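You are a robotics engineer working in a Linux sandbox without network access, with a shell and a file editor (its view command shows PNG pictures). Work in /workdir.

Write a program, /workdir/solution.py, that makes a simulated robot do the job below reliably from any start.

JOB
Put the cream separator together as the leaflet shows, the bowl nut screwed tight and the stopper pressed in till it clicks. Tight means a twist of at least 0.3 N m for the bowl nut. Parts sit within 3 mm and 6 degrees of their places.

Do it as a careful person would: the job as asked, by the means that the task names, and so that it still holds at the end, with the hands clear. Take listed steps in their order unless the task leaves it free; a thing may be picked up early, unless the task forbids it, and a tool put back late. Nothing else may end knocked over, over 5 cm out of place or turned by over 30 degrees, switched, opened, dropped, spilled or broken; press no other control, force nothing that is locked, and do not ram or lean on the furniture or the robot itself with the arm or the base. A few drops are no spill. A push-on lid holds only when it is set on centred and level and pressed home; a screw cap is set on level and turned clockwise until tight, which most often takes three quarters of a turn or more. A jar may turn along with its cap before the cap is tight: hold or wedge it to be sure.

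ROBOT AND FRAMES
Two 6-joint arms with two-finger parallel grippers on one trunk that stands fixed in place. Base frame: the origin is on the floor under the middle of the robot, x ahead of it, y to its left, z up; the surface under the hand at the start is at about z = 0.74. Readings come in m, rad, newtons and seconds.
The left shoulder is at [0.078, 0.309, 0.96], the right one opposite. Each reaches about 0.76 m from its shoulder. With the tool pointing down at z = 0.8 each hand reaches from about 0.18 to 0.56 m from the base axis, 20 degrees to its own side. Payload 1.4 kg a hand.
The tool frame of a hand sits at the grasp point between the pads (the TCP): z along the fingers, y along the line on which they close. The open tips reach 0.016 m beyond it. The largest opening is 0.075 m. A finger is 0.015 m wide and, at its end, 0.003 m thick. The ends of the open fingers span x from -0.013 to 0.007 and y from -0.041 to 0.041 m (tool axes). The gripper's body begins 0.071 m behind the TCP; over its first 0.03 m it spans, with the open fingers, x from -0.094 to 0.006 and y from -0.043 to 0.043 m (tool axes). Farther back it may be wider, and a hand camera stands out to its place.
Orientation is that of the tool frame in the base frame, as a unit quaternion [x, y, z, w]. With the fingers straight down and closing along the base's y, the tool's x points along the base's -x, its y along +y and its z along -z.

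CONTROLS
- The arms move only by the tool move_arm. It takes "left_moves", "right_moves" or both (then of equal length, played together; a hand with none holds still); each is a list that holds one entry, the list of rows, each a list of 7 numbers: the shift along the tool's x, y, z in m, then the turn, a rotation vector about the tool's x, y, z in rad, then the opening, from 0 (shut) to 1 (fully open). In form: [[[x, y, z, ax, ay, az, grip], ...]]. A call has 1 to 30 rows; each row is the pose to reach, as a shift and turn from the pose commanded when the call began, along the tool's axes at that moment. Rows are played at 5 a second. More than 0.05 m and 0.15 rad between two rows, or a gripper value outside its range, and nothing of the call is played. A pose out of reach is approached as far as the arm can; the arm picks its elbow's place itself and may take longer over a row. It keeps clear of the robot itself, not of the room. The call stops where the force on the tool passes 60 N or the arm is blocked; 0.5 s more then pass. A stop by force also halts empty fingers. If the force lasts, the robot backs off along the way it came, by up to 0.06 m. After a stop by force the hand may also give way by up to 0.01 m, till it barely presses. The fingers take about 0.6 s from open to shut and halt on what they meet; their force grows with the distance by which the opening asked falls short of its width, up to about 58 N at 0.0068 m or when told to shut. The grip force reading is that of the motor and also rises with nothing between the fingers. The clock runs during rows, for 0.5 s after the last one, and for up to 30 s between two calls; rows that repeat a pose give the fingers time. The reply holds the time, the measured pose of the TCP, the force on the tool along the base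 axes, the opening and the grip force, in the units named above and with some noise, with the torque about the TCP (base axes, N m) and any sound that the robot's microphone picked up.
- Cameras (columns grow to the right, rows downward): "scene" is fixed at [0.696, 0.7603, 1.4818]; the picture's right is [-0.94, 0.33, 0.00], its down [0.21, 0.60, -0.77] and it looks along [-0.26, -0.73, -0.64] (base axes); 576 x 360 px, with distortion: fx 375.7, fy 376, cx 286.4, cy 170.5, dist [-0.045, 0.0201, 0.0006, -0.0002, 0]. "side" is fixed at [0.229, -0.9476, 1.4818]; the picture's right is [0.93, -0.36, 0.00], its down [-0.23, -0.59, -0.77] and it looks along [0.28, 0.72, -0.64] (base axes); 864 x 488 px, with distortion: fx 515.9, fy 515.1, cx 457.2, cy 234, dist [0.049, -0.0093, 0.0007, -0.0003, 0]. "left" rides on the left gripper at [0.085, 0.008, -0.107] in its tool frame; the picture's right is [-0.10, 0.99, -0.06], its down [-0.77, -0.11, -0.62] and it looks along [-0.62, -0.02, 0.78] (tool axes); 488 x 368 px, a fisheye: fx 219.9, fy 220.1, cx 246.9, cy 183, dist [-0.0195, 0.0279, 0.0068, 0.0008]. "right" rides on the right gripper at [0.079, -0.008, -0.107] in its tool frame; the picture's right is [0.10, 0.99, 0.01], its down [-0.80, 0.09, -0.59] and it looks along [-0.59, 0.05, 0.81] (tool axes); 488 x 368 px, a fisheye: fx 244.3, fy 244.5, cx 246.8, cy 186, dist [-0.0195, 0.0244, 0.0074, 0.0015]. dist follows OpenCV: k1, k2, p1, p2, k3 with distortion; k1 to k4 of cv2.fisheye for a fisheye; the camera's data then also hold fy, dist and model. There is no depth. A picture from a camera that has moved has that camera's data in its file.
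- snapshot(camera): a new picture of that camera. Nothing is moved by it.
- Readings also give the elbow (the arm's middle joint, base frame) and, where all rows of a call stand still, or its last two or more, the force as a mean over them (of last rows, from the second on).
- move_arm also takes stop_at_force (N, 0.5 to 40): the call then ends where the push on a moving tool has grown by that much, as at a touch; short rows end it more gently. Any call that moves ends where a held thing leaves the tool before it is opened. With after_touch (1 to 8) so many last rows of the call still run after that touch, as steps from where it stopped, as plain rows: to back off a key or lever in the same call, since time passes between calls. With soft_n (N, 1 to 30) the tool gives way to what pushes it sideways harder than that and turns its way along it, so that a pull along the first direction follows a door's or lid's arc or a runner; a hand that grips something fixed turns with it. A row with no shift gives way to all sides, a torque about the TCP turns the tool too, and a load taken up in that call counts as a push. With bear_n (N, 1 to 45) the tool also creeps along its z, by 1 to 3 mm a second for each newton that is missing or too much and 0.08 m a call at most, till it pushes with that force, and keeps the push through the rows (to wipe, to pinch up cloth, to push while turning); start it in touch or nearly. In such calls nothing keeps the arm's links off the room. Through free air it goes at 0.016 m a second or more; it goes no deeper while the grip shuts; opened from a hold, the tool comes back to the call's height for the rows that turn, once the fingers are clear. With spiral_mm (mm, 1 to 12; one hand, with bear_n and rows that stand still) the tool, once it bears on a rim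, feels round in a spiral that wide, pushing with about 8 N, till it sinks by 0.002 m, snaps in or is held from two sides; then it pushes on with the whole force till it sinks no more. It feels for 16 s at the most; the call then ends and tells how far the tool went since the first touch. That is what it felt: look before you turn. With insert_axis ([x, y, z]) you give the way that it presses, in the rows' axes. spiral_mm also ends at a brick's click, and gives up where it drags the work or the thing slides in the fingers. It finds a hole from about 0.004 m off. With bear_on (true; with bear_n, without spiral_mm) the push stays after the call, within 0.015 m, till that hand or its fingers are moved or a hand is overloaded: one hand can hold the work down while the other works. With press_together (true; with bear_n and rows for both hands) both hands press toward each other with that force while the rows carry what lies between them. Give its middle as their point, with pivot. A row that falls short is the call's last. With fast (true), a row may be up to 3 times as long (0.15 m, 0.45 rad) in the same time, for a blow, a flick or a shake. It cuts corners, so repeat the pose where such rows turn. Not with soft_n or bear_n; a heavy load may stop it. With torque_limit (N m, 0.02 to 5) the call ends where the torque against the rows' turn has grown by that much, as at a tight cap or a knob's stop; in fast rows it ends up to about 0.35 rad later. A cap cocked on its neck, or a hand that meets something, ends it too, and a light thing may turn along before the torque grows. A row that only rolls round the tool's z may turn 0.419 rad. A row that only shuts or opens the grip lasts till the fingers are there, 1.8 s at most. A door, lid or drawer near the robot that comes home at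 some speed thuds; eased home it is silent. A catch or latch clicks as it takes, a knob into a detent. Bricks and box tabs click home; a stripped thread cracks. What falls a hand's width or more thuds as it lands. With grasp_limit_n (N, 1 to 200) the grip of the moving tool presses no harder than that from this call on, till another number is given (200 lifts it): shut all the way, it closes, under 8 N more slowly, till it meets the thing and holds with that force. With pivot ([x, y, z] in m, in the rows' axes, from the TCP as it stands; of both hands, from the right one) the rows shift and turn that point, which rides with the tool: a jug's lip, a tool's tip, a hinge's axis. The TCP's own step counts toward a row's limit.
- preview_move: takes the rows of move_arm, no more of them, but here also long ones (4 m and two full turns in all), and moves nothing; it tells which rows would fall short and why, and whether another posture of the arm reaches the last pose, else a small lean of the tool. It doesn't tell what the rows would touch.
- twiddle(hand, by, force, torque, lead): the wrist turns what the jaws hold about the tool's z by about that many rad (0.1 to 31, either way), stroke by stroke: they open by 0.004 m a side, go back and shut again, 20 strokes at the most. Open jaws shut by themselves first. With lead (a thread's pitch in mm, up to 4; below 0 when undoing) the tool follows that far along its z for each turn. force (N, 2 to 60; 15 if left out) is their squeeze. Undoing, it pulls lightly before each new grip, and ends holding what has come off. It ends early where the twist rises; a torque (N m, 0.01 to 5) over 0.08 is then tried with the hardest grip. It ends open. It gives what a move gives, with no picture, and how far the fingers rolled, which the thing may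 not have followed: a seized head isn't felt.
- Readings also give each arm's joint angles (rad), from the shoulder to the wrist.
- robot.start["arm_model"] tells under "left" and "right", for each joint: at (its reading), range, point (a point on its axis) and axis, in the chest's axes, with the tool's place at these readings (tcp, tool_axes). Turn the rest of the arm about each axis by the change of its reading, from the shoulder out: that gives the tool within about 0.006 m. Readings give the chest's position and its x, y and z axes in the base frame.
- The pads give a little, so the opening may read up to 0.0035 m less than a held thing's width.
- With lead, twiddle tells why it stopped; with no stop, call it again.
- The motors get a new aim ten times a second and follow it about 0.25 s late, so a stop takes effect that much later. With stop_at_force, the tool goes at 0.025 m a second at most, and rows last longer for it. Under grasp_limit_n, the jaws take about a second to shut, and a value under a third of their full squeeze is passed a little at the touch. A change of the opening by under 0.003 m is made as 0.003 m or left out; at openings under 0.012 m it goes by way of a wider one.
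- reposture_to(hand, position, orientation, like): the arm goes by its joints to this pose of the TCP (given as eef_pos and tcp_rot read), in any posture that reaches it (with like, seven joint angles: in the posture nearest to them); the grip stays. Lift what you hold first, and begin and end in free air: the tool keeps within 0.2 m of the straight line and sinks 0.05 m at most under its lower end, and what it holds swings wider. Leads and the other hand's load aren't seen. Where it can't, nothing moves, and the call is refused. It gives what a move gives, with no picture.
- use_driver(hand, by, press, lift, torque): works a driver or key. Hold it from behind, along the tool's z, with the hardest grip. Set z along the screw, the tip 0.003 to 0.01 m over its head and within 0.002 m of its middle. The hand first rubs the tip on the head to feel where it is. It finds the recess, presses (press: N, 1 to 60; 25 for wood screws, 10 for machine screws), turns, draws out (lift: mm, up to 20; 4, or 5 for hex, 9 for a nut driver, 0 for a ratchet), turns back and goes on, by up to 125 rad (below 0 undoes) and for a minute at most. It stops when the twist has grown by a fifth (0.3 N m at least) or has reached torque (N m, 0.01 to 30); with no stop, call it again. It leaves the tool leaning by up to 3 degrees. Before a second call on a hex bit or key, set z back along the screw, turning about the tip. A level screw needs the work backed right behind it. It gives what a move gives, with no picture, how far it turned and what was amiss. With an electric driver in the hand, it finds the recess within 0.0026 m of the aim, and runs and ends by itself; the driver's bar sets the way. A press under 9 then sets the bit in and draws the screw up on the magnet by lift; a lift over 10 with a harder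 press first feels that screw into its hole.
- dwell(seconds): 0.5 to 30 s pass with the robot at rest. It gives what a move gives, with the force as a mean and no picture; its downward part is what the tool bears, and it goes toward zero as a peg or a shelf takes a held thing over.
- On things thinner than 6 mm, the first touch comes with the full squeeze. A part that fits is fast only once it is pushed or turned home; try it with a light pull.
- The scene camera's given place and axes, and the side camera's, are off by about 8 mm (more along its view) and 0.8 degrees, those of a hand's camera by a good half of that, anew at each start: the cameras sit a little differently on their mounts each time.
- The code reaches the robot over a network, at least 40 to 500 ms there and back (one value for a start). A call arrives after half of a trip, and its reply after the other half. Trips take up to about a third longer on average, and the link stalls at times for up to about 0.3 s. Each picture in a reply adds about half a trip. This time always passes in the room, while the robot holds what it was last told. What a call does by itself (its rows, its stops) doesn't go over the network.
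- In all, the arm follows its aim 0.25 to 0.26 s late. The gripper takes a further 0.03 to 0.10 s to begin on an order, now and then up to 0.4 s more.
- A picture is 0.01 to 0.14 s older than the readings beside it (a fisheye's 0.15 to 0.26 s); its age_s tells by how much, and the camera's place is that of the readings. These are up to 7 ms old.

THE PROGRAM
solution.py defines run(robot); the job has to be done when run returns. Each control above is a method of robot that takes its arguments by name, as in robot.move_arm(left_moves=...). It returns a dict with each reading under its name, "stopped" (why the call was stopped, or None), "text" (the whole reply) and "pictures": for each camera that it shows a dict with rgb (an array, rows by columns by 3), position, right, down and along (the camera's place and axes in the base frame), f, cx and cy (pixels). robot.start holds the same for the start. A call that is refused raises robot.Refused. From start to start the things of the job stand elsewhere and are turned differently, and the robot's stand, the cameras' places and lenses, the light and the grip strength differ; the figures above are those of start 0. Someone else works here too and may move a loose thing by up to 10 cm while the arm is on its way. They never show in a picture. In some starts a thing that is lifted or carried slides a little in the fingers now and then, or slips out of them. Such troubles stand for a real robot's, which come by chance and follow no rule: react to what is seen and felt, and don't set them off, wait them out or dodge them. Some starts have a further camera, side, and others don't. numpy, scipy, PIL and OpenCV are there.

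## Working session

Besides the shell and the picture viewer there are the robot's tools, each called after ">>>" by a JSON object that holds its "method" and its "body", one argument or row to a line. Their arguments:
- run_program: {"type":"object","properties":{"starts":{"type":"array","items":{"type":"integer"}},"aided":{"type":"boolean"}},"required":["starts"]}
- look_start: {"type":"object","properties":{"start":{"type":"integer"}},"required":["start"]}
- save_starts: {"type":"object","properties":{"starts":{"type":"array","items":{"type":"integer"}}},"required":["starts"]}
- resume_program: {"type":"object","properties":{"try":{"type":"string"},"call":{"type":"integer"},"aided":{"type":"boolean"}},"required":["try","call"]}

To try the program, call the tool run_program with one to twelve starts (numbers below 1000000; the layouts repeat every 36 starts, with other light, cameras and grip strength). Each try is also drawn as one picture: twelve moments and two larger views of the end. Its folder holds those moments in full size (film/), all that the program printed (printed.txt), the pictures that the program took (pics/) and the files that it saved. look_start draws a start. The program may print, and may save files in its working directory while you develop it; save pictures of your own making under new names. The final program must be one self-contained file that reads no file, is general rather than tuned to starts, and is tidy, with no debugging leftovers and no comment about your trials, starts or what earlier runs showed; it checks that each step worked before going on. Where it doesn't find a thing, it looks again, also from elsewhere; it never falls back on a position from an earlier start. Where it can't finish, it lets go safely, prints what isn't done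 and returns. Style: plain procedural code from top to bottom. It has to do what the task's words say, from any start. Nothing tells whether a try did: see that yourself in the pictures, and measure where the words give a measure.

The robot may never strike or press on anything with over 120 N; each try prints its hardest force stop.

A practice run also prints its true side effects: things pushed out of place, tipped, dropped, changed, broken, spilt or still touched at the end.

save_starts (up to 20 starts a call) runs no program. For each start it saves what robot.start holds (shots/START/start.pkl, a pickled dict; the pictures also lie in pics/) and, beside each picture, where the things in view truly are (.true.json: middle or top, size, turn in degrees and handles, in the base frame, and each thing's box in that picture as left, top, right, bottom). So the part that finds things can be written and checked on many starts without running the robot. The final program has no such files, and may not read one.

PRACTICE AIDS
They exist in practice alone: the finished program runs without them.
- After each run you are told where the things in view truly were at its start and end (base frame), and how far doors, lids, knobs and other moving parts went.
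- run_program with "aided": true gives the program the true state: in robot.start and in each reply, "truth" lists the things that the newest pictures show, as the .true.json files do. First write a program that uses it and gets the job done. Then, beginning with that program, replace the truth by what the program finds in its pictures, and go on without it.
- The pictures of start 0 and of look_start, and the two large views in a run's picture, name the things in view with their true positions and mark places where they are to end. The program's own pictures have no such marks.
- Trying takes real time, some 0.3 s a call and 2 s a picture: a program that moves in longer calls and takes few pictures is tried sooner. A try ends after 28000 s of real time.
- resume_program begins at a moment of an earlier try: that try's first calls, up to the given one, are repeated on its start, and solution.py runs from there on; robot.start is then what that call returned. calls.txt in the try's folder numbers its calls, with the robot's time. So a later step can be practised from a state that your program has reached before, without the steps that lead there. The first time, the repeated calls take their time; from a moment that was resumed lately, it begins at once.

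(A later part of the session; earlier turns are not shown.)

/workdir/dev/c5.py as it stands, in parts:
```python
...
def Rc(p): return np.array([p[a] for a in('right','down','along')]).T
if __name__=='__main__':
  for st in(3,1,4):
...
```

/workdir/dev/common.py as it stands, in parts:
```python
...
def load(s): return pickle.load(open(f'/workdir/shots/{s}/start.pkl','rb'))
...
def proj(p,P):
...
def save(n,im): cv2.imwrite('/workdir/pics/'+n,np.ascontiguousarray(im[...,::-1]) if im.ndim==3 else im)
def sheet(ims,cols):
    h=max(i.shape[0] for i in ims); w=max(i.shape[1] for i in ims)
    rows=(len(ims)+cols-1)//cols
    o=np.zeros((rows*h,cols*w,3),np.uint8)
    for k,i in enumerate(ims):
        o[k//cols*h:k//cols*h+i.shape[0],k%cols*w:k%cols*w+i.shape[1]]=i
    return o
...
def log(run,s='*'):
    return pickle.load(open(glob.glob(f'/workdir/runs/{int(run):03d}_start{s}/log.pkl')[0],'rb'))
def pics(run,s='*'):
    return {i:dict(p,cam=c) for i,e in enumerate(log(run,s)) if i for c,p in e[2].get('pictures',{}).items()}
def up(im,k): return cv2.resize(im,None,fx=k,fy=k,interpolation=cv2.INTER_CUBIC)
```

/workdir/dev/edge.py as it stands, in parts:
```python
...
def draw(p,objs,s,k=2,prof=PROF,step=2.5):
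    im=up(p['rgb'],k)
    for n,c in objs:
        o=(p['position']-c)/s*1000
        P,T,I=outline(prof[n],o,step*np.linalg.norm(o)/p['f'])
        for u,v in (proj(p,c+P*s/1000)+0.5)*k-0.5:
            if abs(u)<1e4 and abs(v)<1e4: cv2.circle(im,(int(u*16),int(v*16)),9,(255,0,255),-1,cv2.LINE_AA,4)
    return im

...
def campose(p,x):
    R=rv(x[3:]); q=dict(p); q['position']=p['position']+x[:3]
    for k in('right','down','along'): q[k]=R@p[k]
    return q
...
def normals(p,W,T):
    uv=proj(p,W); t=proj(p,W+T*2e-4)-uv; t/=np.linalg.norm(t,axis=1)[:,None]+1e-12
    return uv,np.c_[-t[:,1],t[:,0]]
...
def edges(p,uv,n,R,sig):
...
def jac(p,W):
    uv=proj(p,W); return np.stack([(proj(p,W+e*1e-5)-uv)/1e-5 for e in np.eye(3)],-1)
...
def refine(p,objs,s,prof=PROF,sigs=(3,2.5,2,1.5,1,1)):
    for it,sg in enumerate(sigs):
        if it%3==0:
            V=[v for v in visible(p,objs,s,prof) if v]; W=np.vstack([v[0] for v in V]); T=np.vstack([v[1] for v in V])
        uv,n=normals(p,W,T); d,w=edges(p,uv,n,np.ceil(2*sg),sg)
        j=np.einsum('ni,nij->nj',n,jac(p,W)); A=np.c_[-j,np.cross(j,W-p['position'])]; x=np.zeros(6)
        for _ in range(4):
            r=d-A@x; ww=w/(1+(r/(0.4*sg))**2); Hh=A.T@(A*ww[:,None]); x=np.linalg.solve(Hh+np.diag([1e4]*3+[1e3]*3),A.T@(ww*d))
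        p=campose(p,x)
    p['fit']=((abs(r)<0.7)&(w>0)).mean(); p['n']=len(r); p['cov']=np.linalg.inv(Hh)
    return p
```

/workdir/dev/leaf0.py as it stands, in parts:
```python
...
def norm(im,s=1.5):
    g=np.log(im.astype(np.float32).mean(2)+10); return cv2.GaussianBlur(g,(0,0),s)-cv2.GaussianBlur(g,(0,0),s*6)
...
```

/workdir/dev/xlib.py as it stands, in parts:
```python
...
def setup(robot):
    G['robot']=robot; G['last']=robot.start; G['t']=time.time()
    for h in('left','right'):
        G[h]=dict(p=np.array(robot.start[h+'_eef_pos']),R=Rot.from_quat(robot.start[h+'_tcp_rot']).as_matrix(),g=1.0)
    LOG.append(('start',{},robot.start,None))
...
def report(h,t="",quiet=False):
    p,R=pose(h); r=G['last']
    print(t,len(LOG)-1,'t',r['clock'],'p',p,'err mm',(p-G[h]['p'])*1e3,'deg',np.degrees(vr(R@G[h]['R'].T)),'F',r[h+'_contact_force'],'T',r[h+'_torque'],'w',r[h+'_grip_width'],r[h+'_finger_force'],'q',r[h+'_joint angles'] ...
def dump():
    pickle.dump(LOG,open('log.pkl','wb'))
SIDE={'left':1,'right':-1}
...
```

View /workdir/pics/a.png

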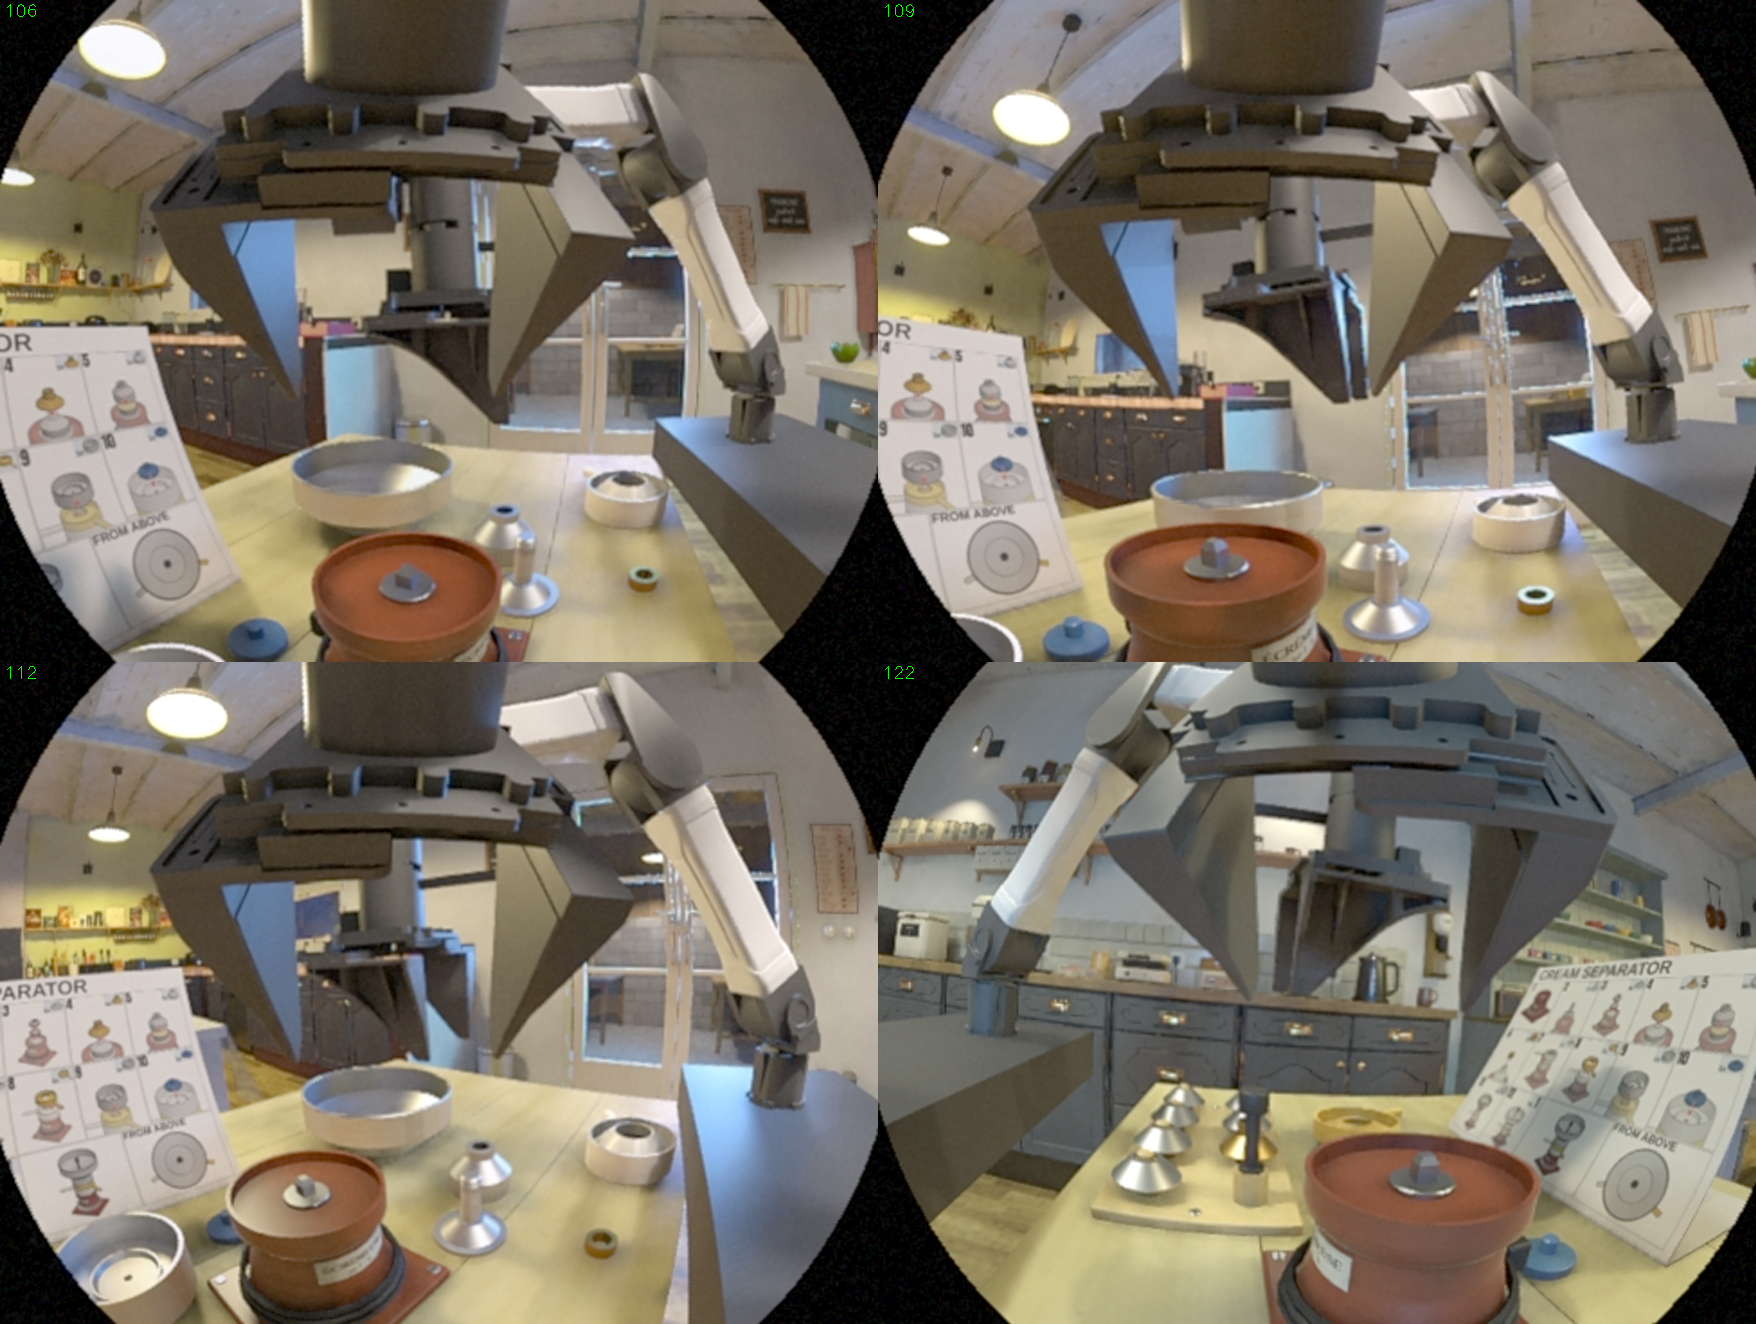

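View /workdir/pics/b.png

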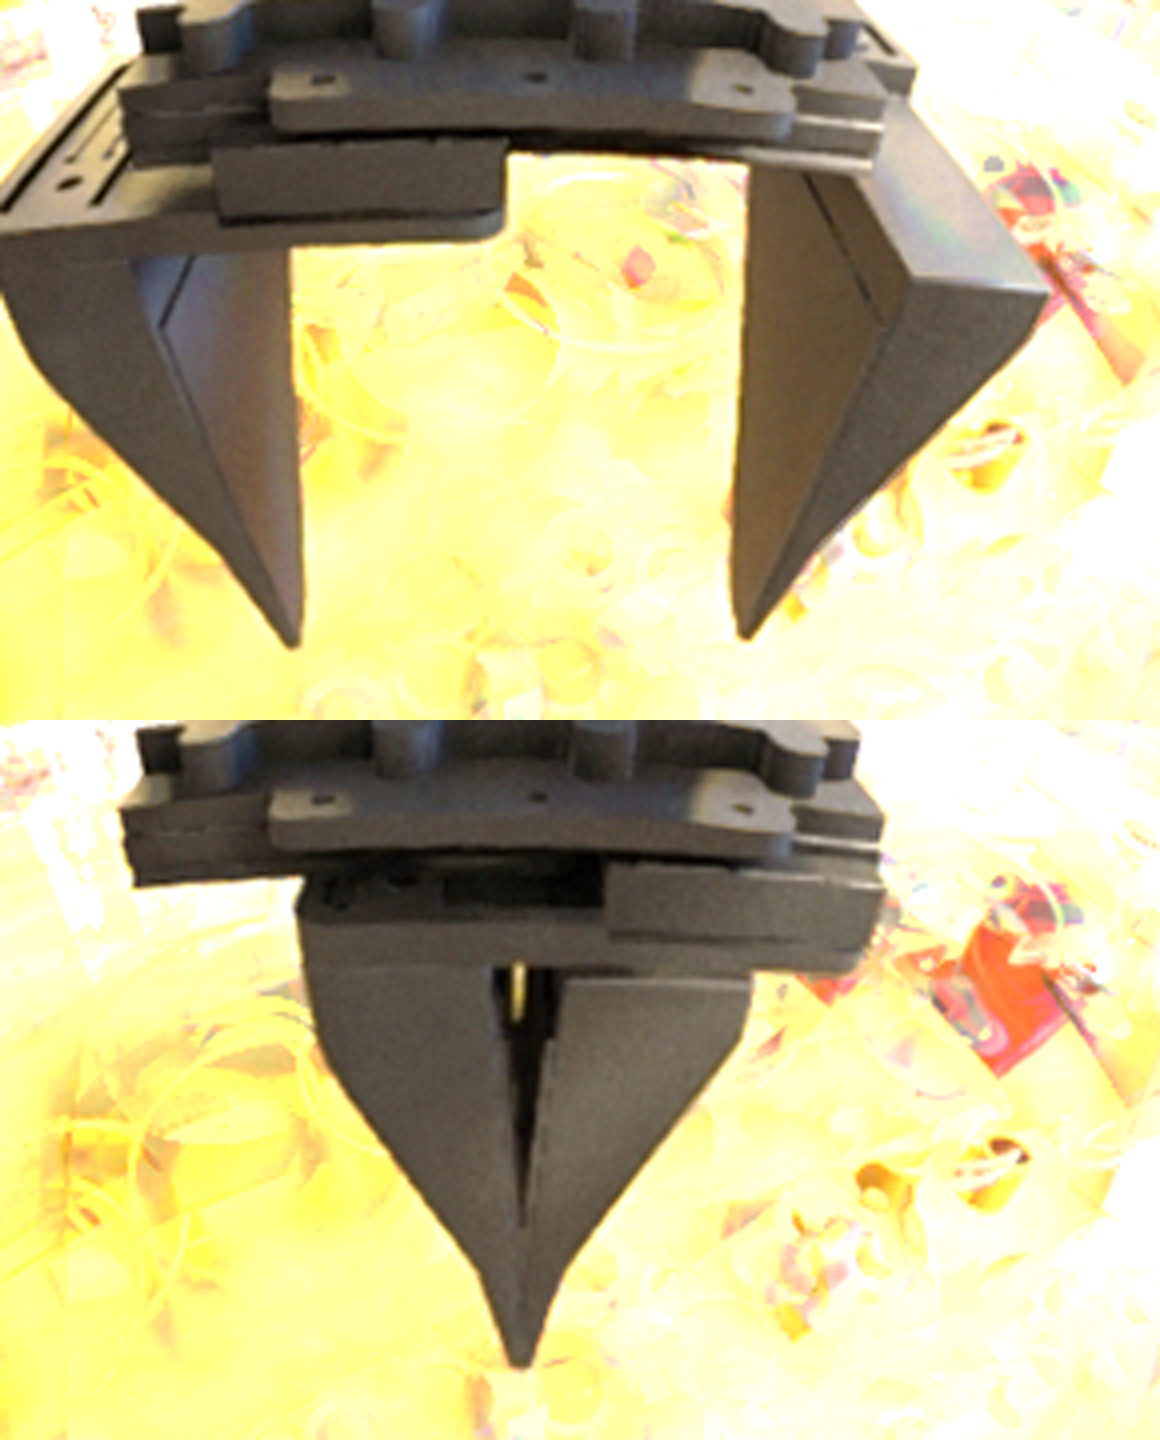

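```bash
cd /workdir/dev; cat > f1.py <<'E'
from edge import *
from c5 import Rc
# polyline (x, y-out, z) mm
F0=np.array([[-45,0,-36],[-13,0,2],[-2,0,16],[6.5,0,16],[6.5,2.7,16],[6.5,5.5,-6],[6.5,20,-49],[6.5,21.5,-58]],float)
def tool(q,t,R):
    p=dict(q); p['position']=R.T@(q['position']-t)
    for k in('right','down','along'): p[k]=R.T@q[k]
    return p
def views():
    V=[]
    for s in range(36):
        d=load(s)
        for h in SIDE:
            p=tool(d['pictures'][h],np.array(d[h+'_eef_pos']),Rot.from_quat(d[h+'_tcp_rot']).as_matrix()); ims=[(p['rgb'],0.0749)]
            if s in(3,4):
                P=pics(7,s); L=log(7,s); ks=[k for k in list(P)[:42] if P[k]['cam']==h]
                ims=[(P[k]['rgb'],L[k-1][2][h+'_grip_width']) for k in ks]
            V.append(dict(s=s,h=h,p=p,ims=[(cv2.GaussianBlur(np.sqrt(i.astype(np.float32)+12)*22,(0,0),0.6).astype(np.float16),w) for i,w in ims],x=np.zeros(6)))
    return V
N=[14,6,3,2,9,20,4]
SEG=np.concatenate([[i]*n for i,n in enumerate(N)]); FR=np.concatenate([(np.arange(n)+.5)/n for n in N])
def fpts(F,w):
    P=(F[SEG]*(1-FR[:,None])+F[SEG+1]*FR[:,None])/1000+[0,w/2,0]; T=F[SEG+1]-F[SEG]; T/=np.linalg.norm(T,axis=1)[:,None]
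    return np.r_[P,P*[1,-1,1]],np.r_[T,T*[1,-1,1]]
if __name__=='__main__':
    V=views(); F=F0.copy()
    for v in V:
        im,w=v['ims'][0]; im=im.astype(np.float32).mean(2); W,T=fpts(F,w); uv,n=normals(v['p'],W,T); n[len(n)//2:]*=-1; J=jac(v['p'],W)
        g=np.arange(-12,12.1,1)/1000; H=np.stack(np.meshgrid(g,g,g),-1).reshape(-1,3)
        U=(uv[None]-np.einsum('nij,hj->hni',J,H)); f=lambda U:cv2.remap(im,U[...,0].astype(np.float32),U[...,1].astype(np.float32),1)
        S=np.tanh((f(U+1.5*n)-f(U-1.5*n))/15).mean(1)
        v['x'][:3]=H[abs(S).argmax()]; v['S']=S[abs(S).argmax()]
    print([round(float(v['S']),1) for v in V])
    for sg in(3,2,2,1.5,1.5,1,1,1,1):
        nf=F.size; n_=nf+6*len(V); Hh=np.zeros((n_,n_)); b=np.zeros(n_)
        for i,v in enumerate(V):
            p=campose(v['p'],v['x']); idx=np.r_[:nf,nf+6*i:nf+6*i+6]; rs=[]
            for im,w in v['ims']:
                p['im']=im.astype(np.float32); W,T=fpts(F,w); uv,n=normals(p,W,T); d,wt=edges(p,uv,n,np.ceil(2*sg),sg)
                if w<0.02: wt[np.r_[SEG,SEG]<3]=0
                j=np.einsum('ni,nij->nj',n,jac(p,W)); A=np.zeros((len(W),len(F),3)); m=len(SEG); a=np.arange(2*m); jj=j.copy(); jj[m:,1]*=-1
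                A[a,np.r_[SEG,SEG]]=jj*(1-np.r_[FR,FR])[:,None]/1000; A[a,np.r_[SEG,SEG]+1]=jj*np.r_[FR,FR][:,None]/1000
                A=np.c_[A.reshape(len(W),-1),-j,np.cross(j,W-p['position'])]; ww=wt/(1+(d/(.5*sg))**2)*2/len(v['ims'])**.5
                Hh[np.ix_(idx,idx)]+=A.T@(A*ww[:,None]); b[idx]+=A.T@(ww*d); rs.append(d[wt>0])
            v['r']=np.median(abs(np.concatenate(rs)))
            pw=np.array([1/.004**2]*3+[1/.006**2]*3); k=idx[nf:]; Hh[k,k]+=pw; b[k]-=pw*v['x']
        pw=np.full(F.shape,1/3.**2); pw[:4,1]=1/0.5**2; pw=pw.ravel(); k=np.arange(nf); Hh[k,k]+=pw; b[k]-=pw*(F-F0).ravel()
        x=np.linalg.solve(Hh,b); F+=x[:nf].reshape(F.shape)
        for i,v in enumerate(V): v['x']+=x[nf+6*i:nf+6*i+6]
    print(F.round(1)); X=np.array([v['x'] for v in V]); print(X.mean(0)*1e3,X.std(0)*1e3,X[::2].mean(0)*1e3); print([round(float(v['r']),2) for v in V])
    for v in V[2:10]: print(v['s'],v['h'],(v['x'][:3]*1e3).round(1),np.degrees(v['x'][3:]).round(1))
    pickle.dump((F,{(v['s'],v['h']):v['x'] for v in V}),open('fing.pkl','wb'))
    ims=[]
    for v in V[6:10]:
        p=campose(v['p'],v['x']); im=up(np.clip(p['rgb']*1.6,0,255).astype(np.uint8),3)
        for u,w in (proj(p,fpts(F,0.0749)[0])+.5)*3-.5: cv2.circle(im,(int(u*16),int(w*16)),14,(255,0,255),-1,cv2.LINE_AA,4)
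        ims.append(im[::-1,::-1][200:720,280:-300])
    save('a.png',sheet(ims,2))
E
time python3 f1.py
```

```text
[-0.9, -0.8, -0.8, -0.9, -0.8, -0.8, -0.9, -0.9, -1.0, -0.9, -0.8, -0.9, -0.8, -0.7, -0.8, -0.9, -0.8, -0.9, -0.7, -0.9, -0.8, -0.8, -0.9, -0.8, -0.9, -1.0, -0.9, -0.8, -0.6, -0.9, -0.8, -0.8, -0.8, -0.9, -0.8, -0.8, -0.7, -0.8, -0.7, -0.9, -0.6, -0.9, -0.9, -0.8, -0.7, -0.8, -0.8, -0.9, -0.6, -0.9, -0.7, -0.7, -0.8, -0.9, -0.8, -0.8, -0.8, -1.0, -0.7, -0.8, -0.7, -0.7, -0.9, -0.7, -0.8, -0.8, -0.9, -0.9, -0.8, -0.7, -0.8, -0.9]
[[-45.2   1.6 -32.8]
 [-16.   -0.3   0.9]
 [ -4.   -0.1  15.1]
 [  6.1  -0.   15.3]
 [  7.8   1.8  13. ]
 [  8.    6.4 -13.4]
 [  8.1  21.3 -49.9]
 [ 10.9  20.1 -55.5]]
[-0.0805 -0.6371  0.2072 -2.5191  0.0342 -0.4503] [2.9491 2.6617 4.508  4.1275 3.4574 2.9291] [-0.3301 -1.1425 -0.0198 -2.3744 -1.1938 -0.5462]
[0.11, 0.12, 0.14, 0.1, 0.1, 0.1, 0.32, 0.3, 0.37, 0.29, 0.13, 0.09, 0.13, 0.14, 0.1, 0.12, 0.17, 0.1, 0.17, 0.07, 0.15, 0.09, 0.11, 0.12, 0.13, 0.11, 0.12, 0.1, 0.14, 0.09, 0.12, 0.1, 0.1, 0.09, 0.13, 0.13, 0.11, 0.18, 0.17, 0.11, 0.14, 0.1, 0.11, 0.13, 0.26, 0.11, 0.21, 0.1, 0.2, 0.1, 0.16, 0.12, 0.13, 0.1, 0.13, 0.1, 0.16, 0.11, 0.21, 0.1, 0.1, 0.13, 0.15, 0.14, 0.14, 0.09, 0.12, 0.13, 0.13, 0.21, 0.16, 0.13]
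1 left [-3.2 -2.2 -1. ] [-0.2 -0.   0.1]
1 right [ 2.2 -1.7 -0.2] [ 0.   0.1 -0.1]
2 left [-3.8 -0.6  5.1] [0.2 0.  0.1]
2 right [-3.1  0.3  4.9] [-0.1  0.2 -0.1]
3 left [ 1.1 -2.1 -5.6] [ 0.1 -0.  -0.2]
3 right [ 0.2  3.3 -7.4] [-0.3 -0.3 -0.4]
4 left [ 5.2 -1.2  0.9] [-0.2 -0.5 -0.1]
4 right [-2.2 -0.6 -6. ] [ 0.3 -0.   0.2]
real	0m8.045s
user	0m8.183s
sys	0m0.603s
```

View /workdir/pics/a.png

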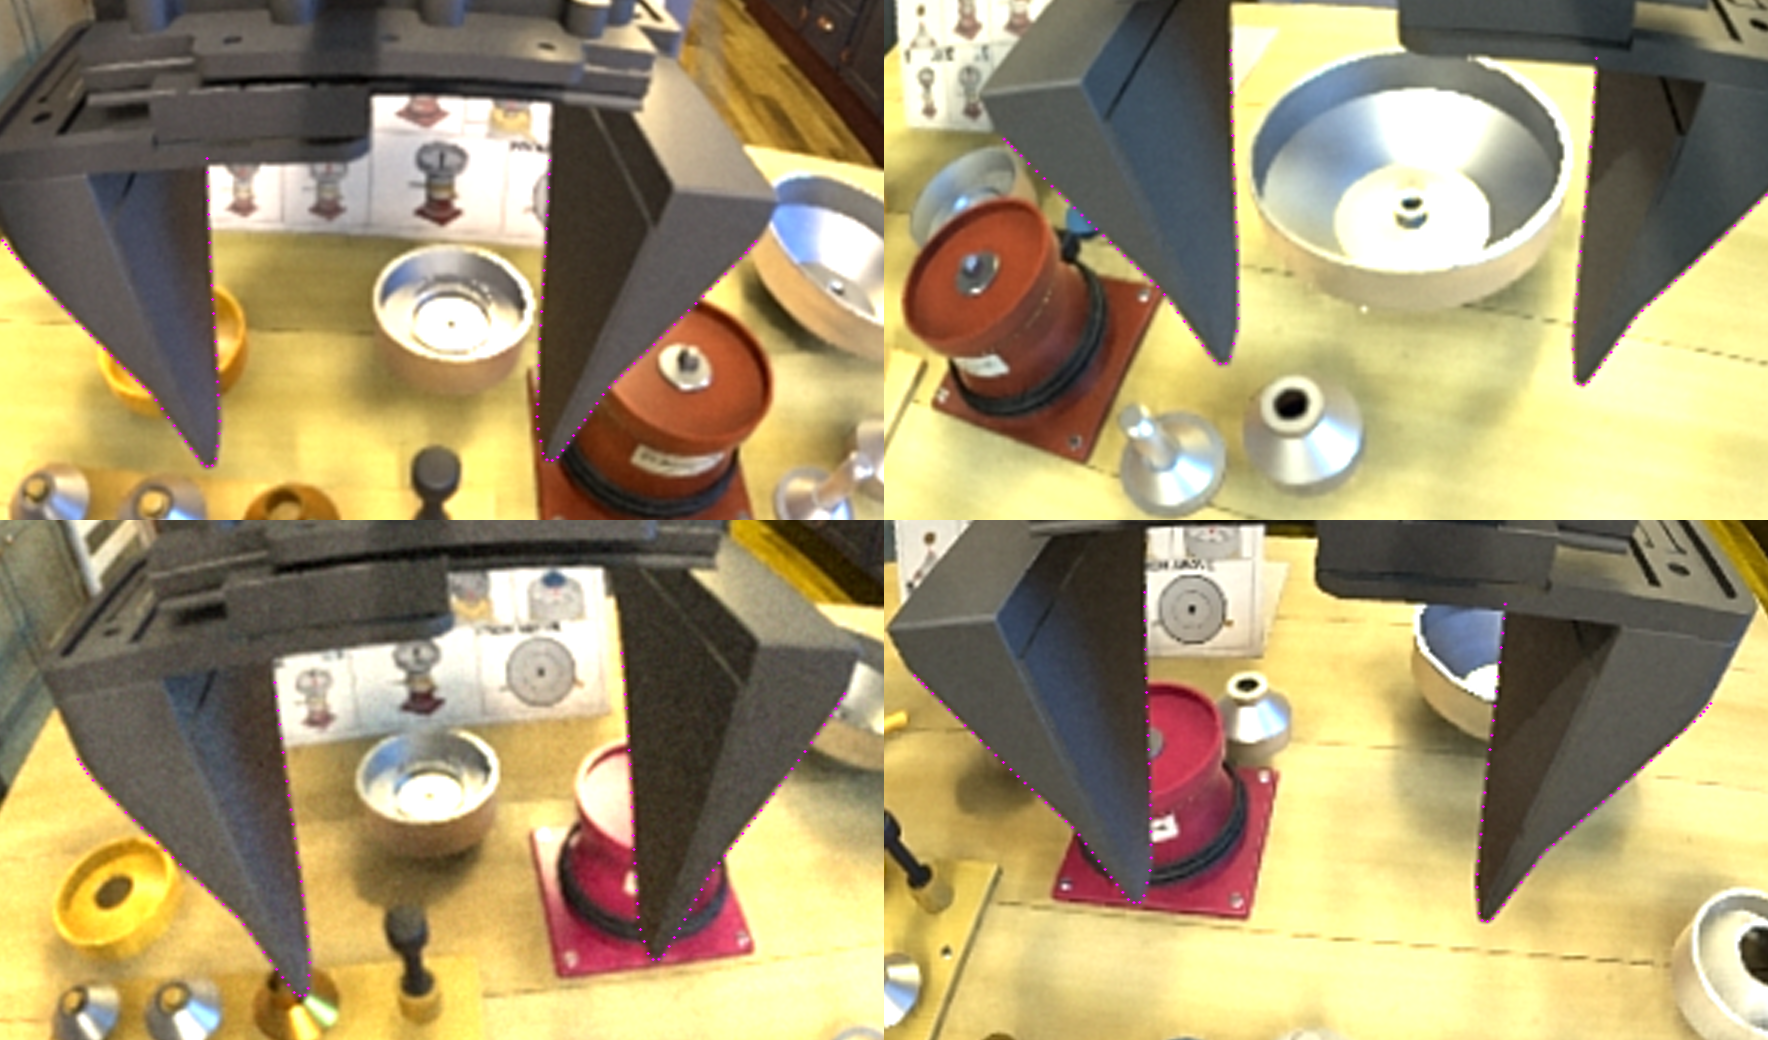

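```bash
cd /workdir; ls; ls dev runs; cat dev/xlib.py
```

```text
dev
pics
runs
shots
solution.py
start0
dev:
acc.pkl
base.pkl
c1.py
c2.py
c3.py
c4.py
c5.py
c6.py
cal1.pkl
cal3.pkl
cal4.pkl
common.py
edge.py
f1.py
fing.pkl
k0.py
lay.py
leaf0.py
leafs.pkl
x1.py
x2.py
x3.py
x4.py
xlib.py

runs:
002_start1
004_start3
005_start3
006_start1
006_start3
006_start4
007_start3
007_start4
import time, pickle
import numpy as np, cv2
from scipy.spatial.transform import Rotation as Rot
np.set_printoptions(precision=4,suppress=True,linewidth=200)
G={}
LOG=[]
def rv(v): return Rot.from_rotvec(v).as_matrix()
def vr(R): return Rot.from_matrix(R).as_rotvec()
DOWN=np.diag([-1.,1,-1])
def orient(yaw,pitch=0.,roll=0.):
    return rv([0,0,yaw])@rv([0,-pitch,0])@rv([roll,0,0])@DOWN
def setup(robot):
    G['robot']=robot; G['last']=robot.start; G['t']=time.time()
    for h in('left','right'):
        G[h]=dict(p=np.array(robot.start[h+'_eef_pos']),R=Rot.from_quat(robot.start[h+'_tcp_rot']).as_matrix(),g=1.0)
    LOG.append(('start',{},robot.start,None))
def call(name,**k):
    t=time.time()
    r=getattr(G['robot'],name)(**k)
    if 'left_eef_pos' in r: G['last']=r
    LOG.append((name,k,dict(r),{h:dict(G[h]) for h in('left','right')}))
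    G['dt']=time.time()-t
    return r
def pose(h):
    r=G['last']; return np.array(r[h+'_eef_pos']),Rot.from_quat(r[h+'_tcp_rot']).as_matrix()
def move(h,p=None,R=None,g=None,step=0.04,astep=0.14,hold=0,**k):
    c=G[h]
    p=c['p'] if p is None else np.array(p,float); R=c['R'] if R is None else R; g=c['g'] if g is None else g
    while True:
        d=c['R'].T@(p-c['p']); a=vr(c['R'].T@R)
        n=int(max(1,np.ceil(np.linalg.norm(d)/step),np.ceil(np.linalg.norm(a)/astep)))
        m=min(n,30-hold)
        rows=[list(map(float,np.r_[d*i/n,a*i/n,g])) for i in range(1,m+1)]
        rows+=[rows[-1]]*hold
        c['p']=c['p']+c['R']@d*m/n; c['R']=c['R']@rv(a*m/n); c['g']=g
        r=call('move_arm',**{h+'_moves':[rows]},**k)
        if m==n or r['stopped']: return r
def report(h,t="",quiet=False):
    p,R=pose(h); r=G['last']
    print(t,len(LOG)-1,'t',r['clock'],'p',p,'err mm',(p-G[h]['p'])*1e3,'deg',np.degrees(vr(R@G[h]['R'].T)),'F',r[h+'_contact_force'],'T',r[h+'_torque'],'w',r[h+'_grip_width'],r[h+'_finger_force'],'q',r[h+'_joint angles'],r['stopped'],'dt %.1f'%G['dt'],list(r.get('pictures',{})))
def dump():
    pickle.dump(LOG,open('log.pkl','wb'))
SIDE={'left':1,'right':-1}
def rx(a): c,s=np.cos(a),np.sin(a); return np.array([[1,0,0],[0,c,-s],[0,s,c]])
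def ry(a): c,s=np.cos(a),np.sin(a); return np.array([[c,0,s],[0,1,0],[-s,0,c]])
def rz(a): c,s=np.cos(a),np.sin(a); return np.array([[c,-s,0],[s,c,0],[0,0,1]])
def canon(h,q):
    s=SIDE[h]; return np.array([-s*q[0],q[1],q[3],q[4],s*(q[5]-np.pi/2),s*q[6]])
def fk(h,a):
    Z=rz(a[0]); p=np.array([0.06,0.3*SIDE[h],0.96])+Z@[0.02,0,0]
    R=Z@ry(a[1]); p=p+R@[0,0,0.264]
    R=R@ry(a[2]-np.pi/2); p=p+R@[0.245,0,0.06]
    R=R@ry(a[3]-np.pi/2); p=p+R@[0,0,-0.074]
    R=R@rx(a[4])@rz(a[5])@DOWN
    return p+R@[0.044,0,0.1663],R
LO=np.array([-2.5,-1.536,0.035,-1.536,-1.536,-2.059]); HI=np.array([2.5,2.059,3.054,1.536,1.536,2.059])
def ik(h,p,R):
    w=np.array(p)-R@[0.044,0,0.1663]-[0.06,0.3*SIDE[h],0.96]
    psi=np.arctan2(w[1],w[0]); M=rz(-psi)@R@DOWN
    t=np.arctan2(M[0,2],M[2,2]); b=-np.arcsin(M[1,2]); c=np.arctan2(M[1,0],M[1,1])
    x=np.hypot(w[0],w[1])-0.02+0.074*np.sin(t); z=w[2]+0.074*np.cos(t)
    l1=0.264; l2=np.hypot(0.245,0.06); k=(x*x+z*z-l1*l1-l2*l2)/(2*l1*l2)
    if abs(k)>1: return None
    e=np.arccos(k); q1=np.arctan2(x,z)-np.arctan2(l2*np.sin(e),l1+l2*k); q3=e+np.arctan2(0.06,0.245)
    return np.array([psi,q1,q3,t+np.pi-q1-q3,b,c])
def okay(h,p,R,m=0.03):
    a=ik(h,p,R)
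    return a is not None and (a>LO+m).all() and (a<HI-m).all() and a[2]>0.55
def snap(c):
    return call('snapshot',camera=c)['pictures'][c]
def view(h,P,dist,yaw,pitch,off=0.25,zmin=0.9):
    R=orient(yaw,pitch); d=R@[-np.sin(off),0,np.cos(off)]
    p=np.array(P)-dist*d-R@[0.083,0,-0.107]
    if not okay(h,p,R) or p[2]<zmin: print('skip',p,ik(h,p,R)); return
    move(h,p,R); report(h); snap(h)
def free(h,p,R):
    c=G[h]; d=c['R'].T@(np.array(p)-c['p']); a=vr(c['R'].T@R)
    r=call('preview_move',**{h+'_moves':[[list(map(float,np.r_[d*i/6,a*i/6,c['g']])) for i in range(1,7)]]})
    G['ptext']=r['text']
    return 'fall short' not in r['text']
```

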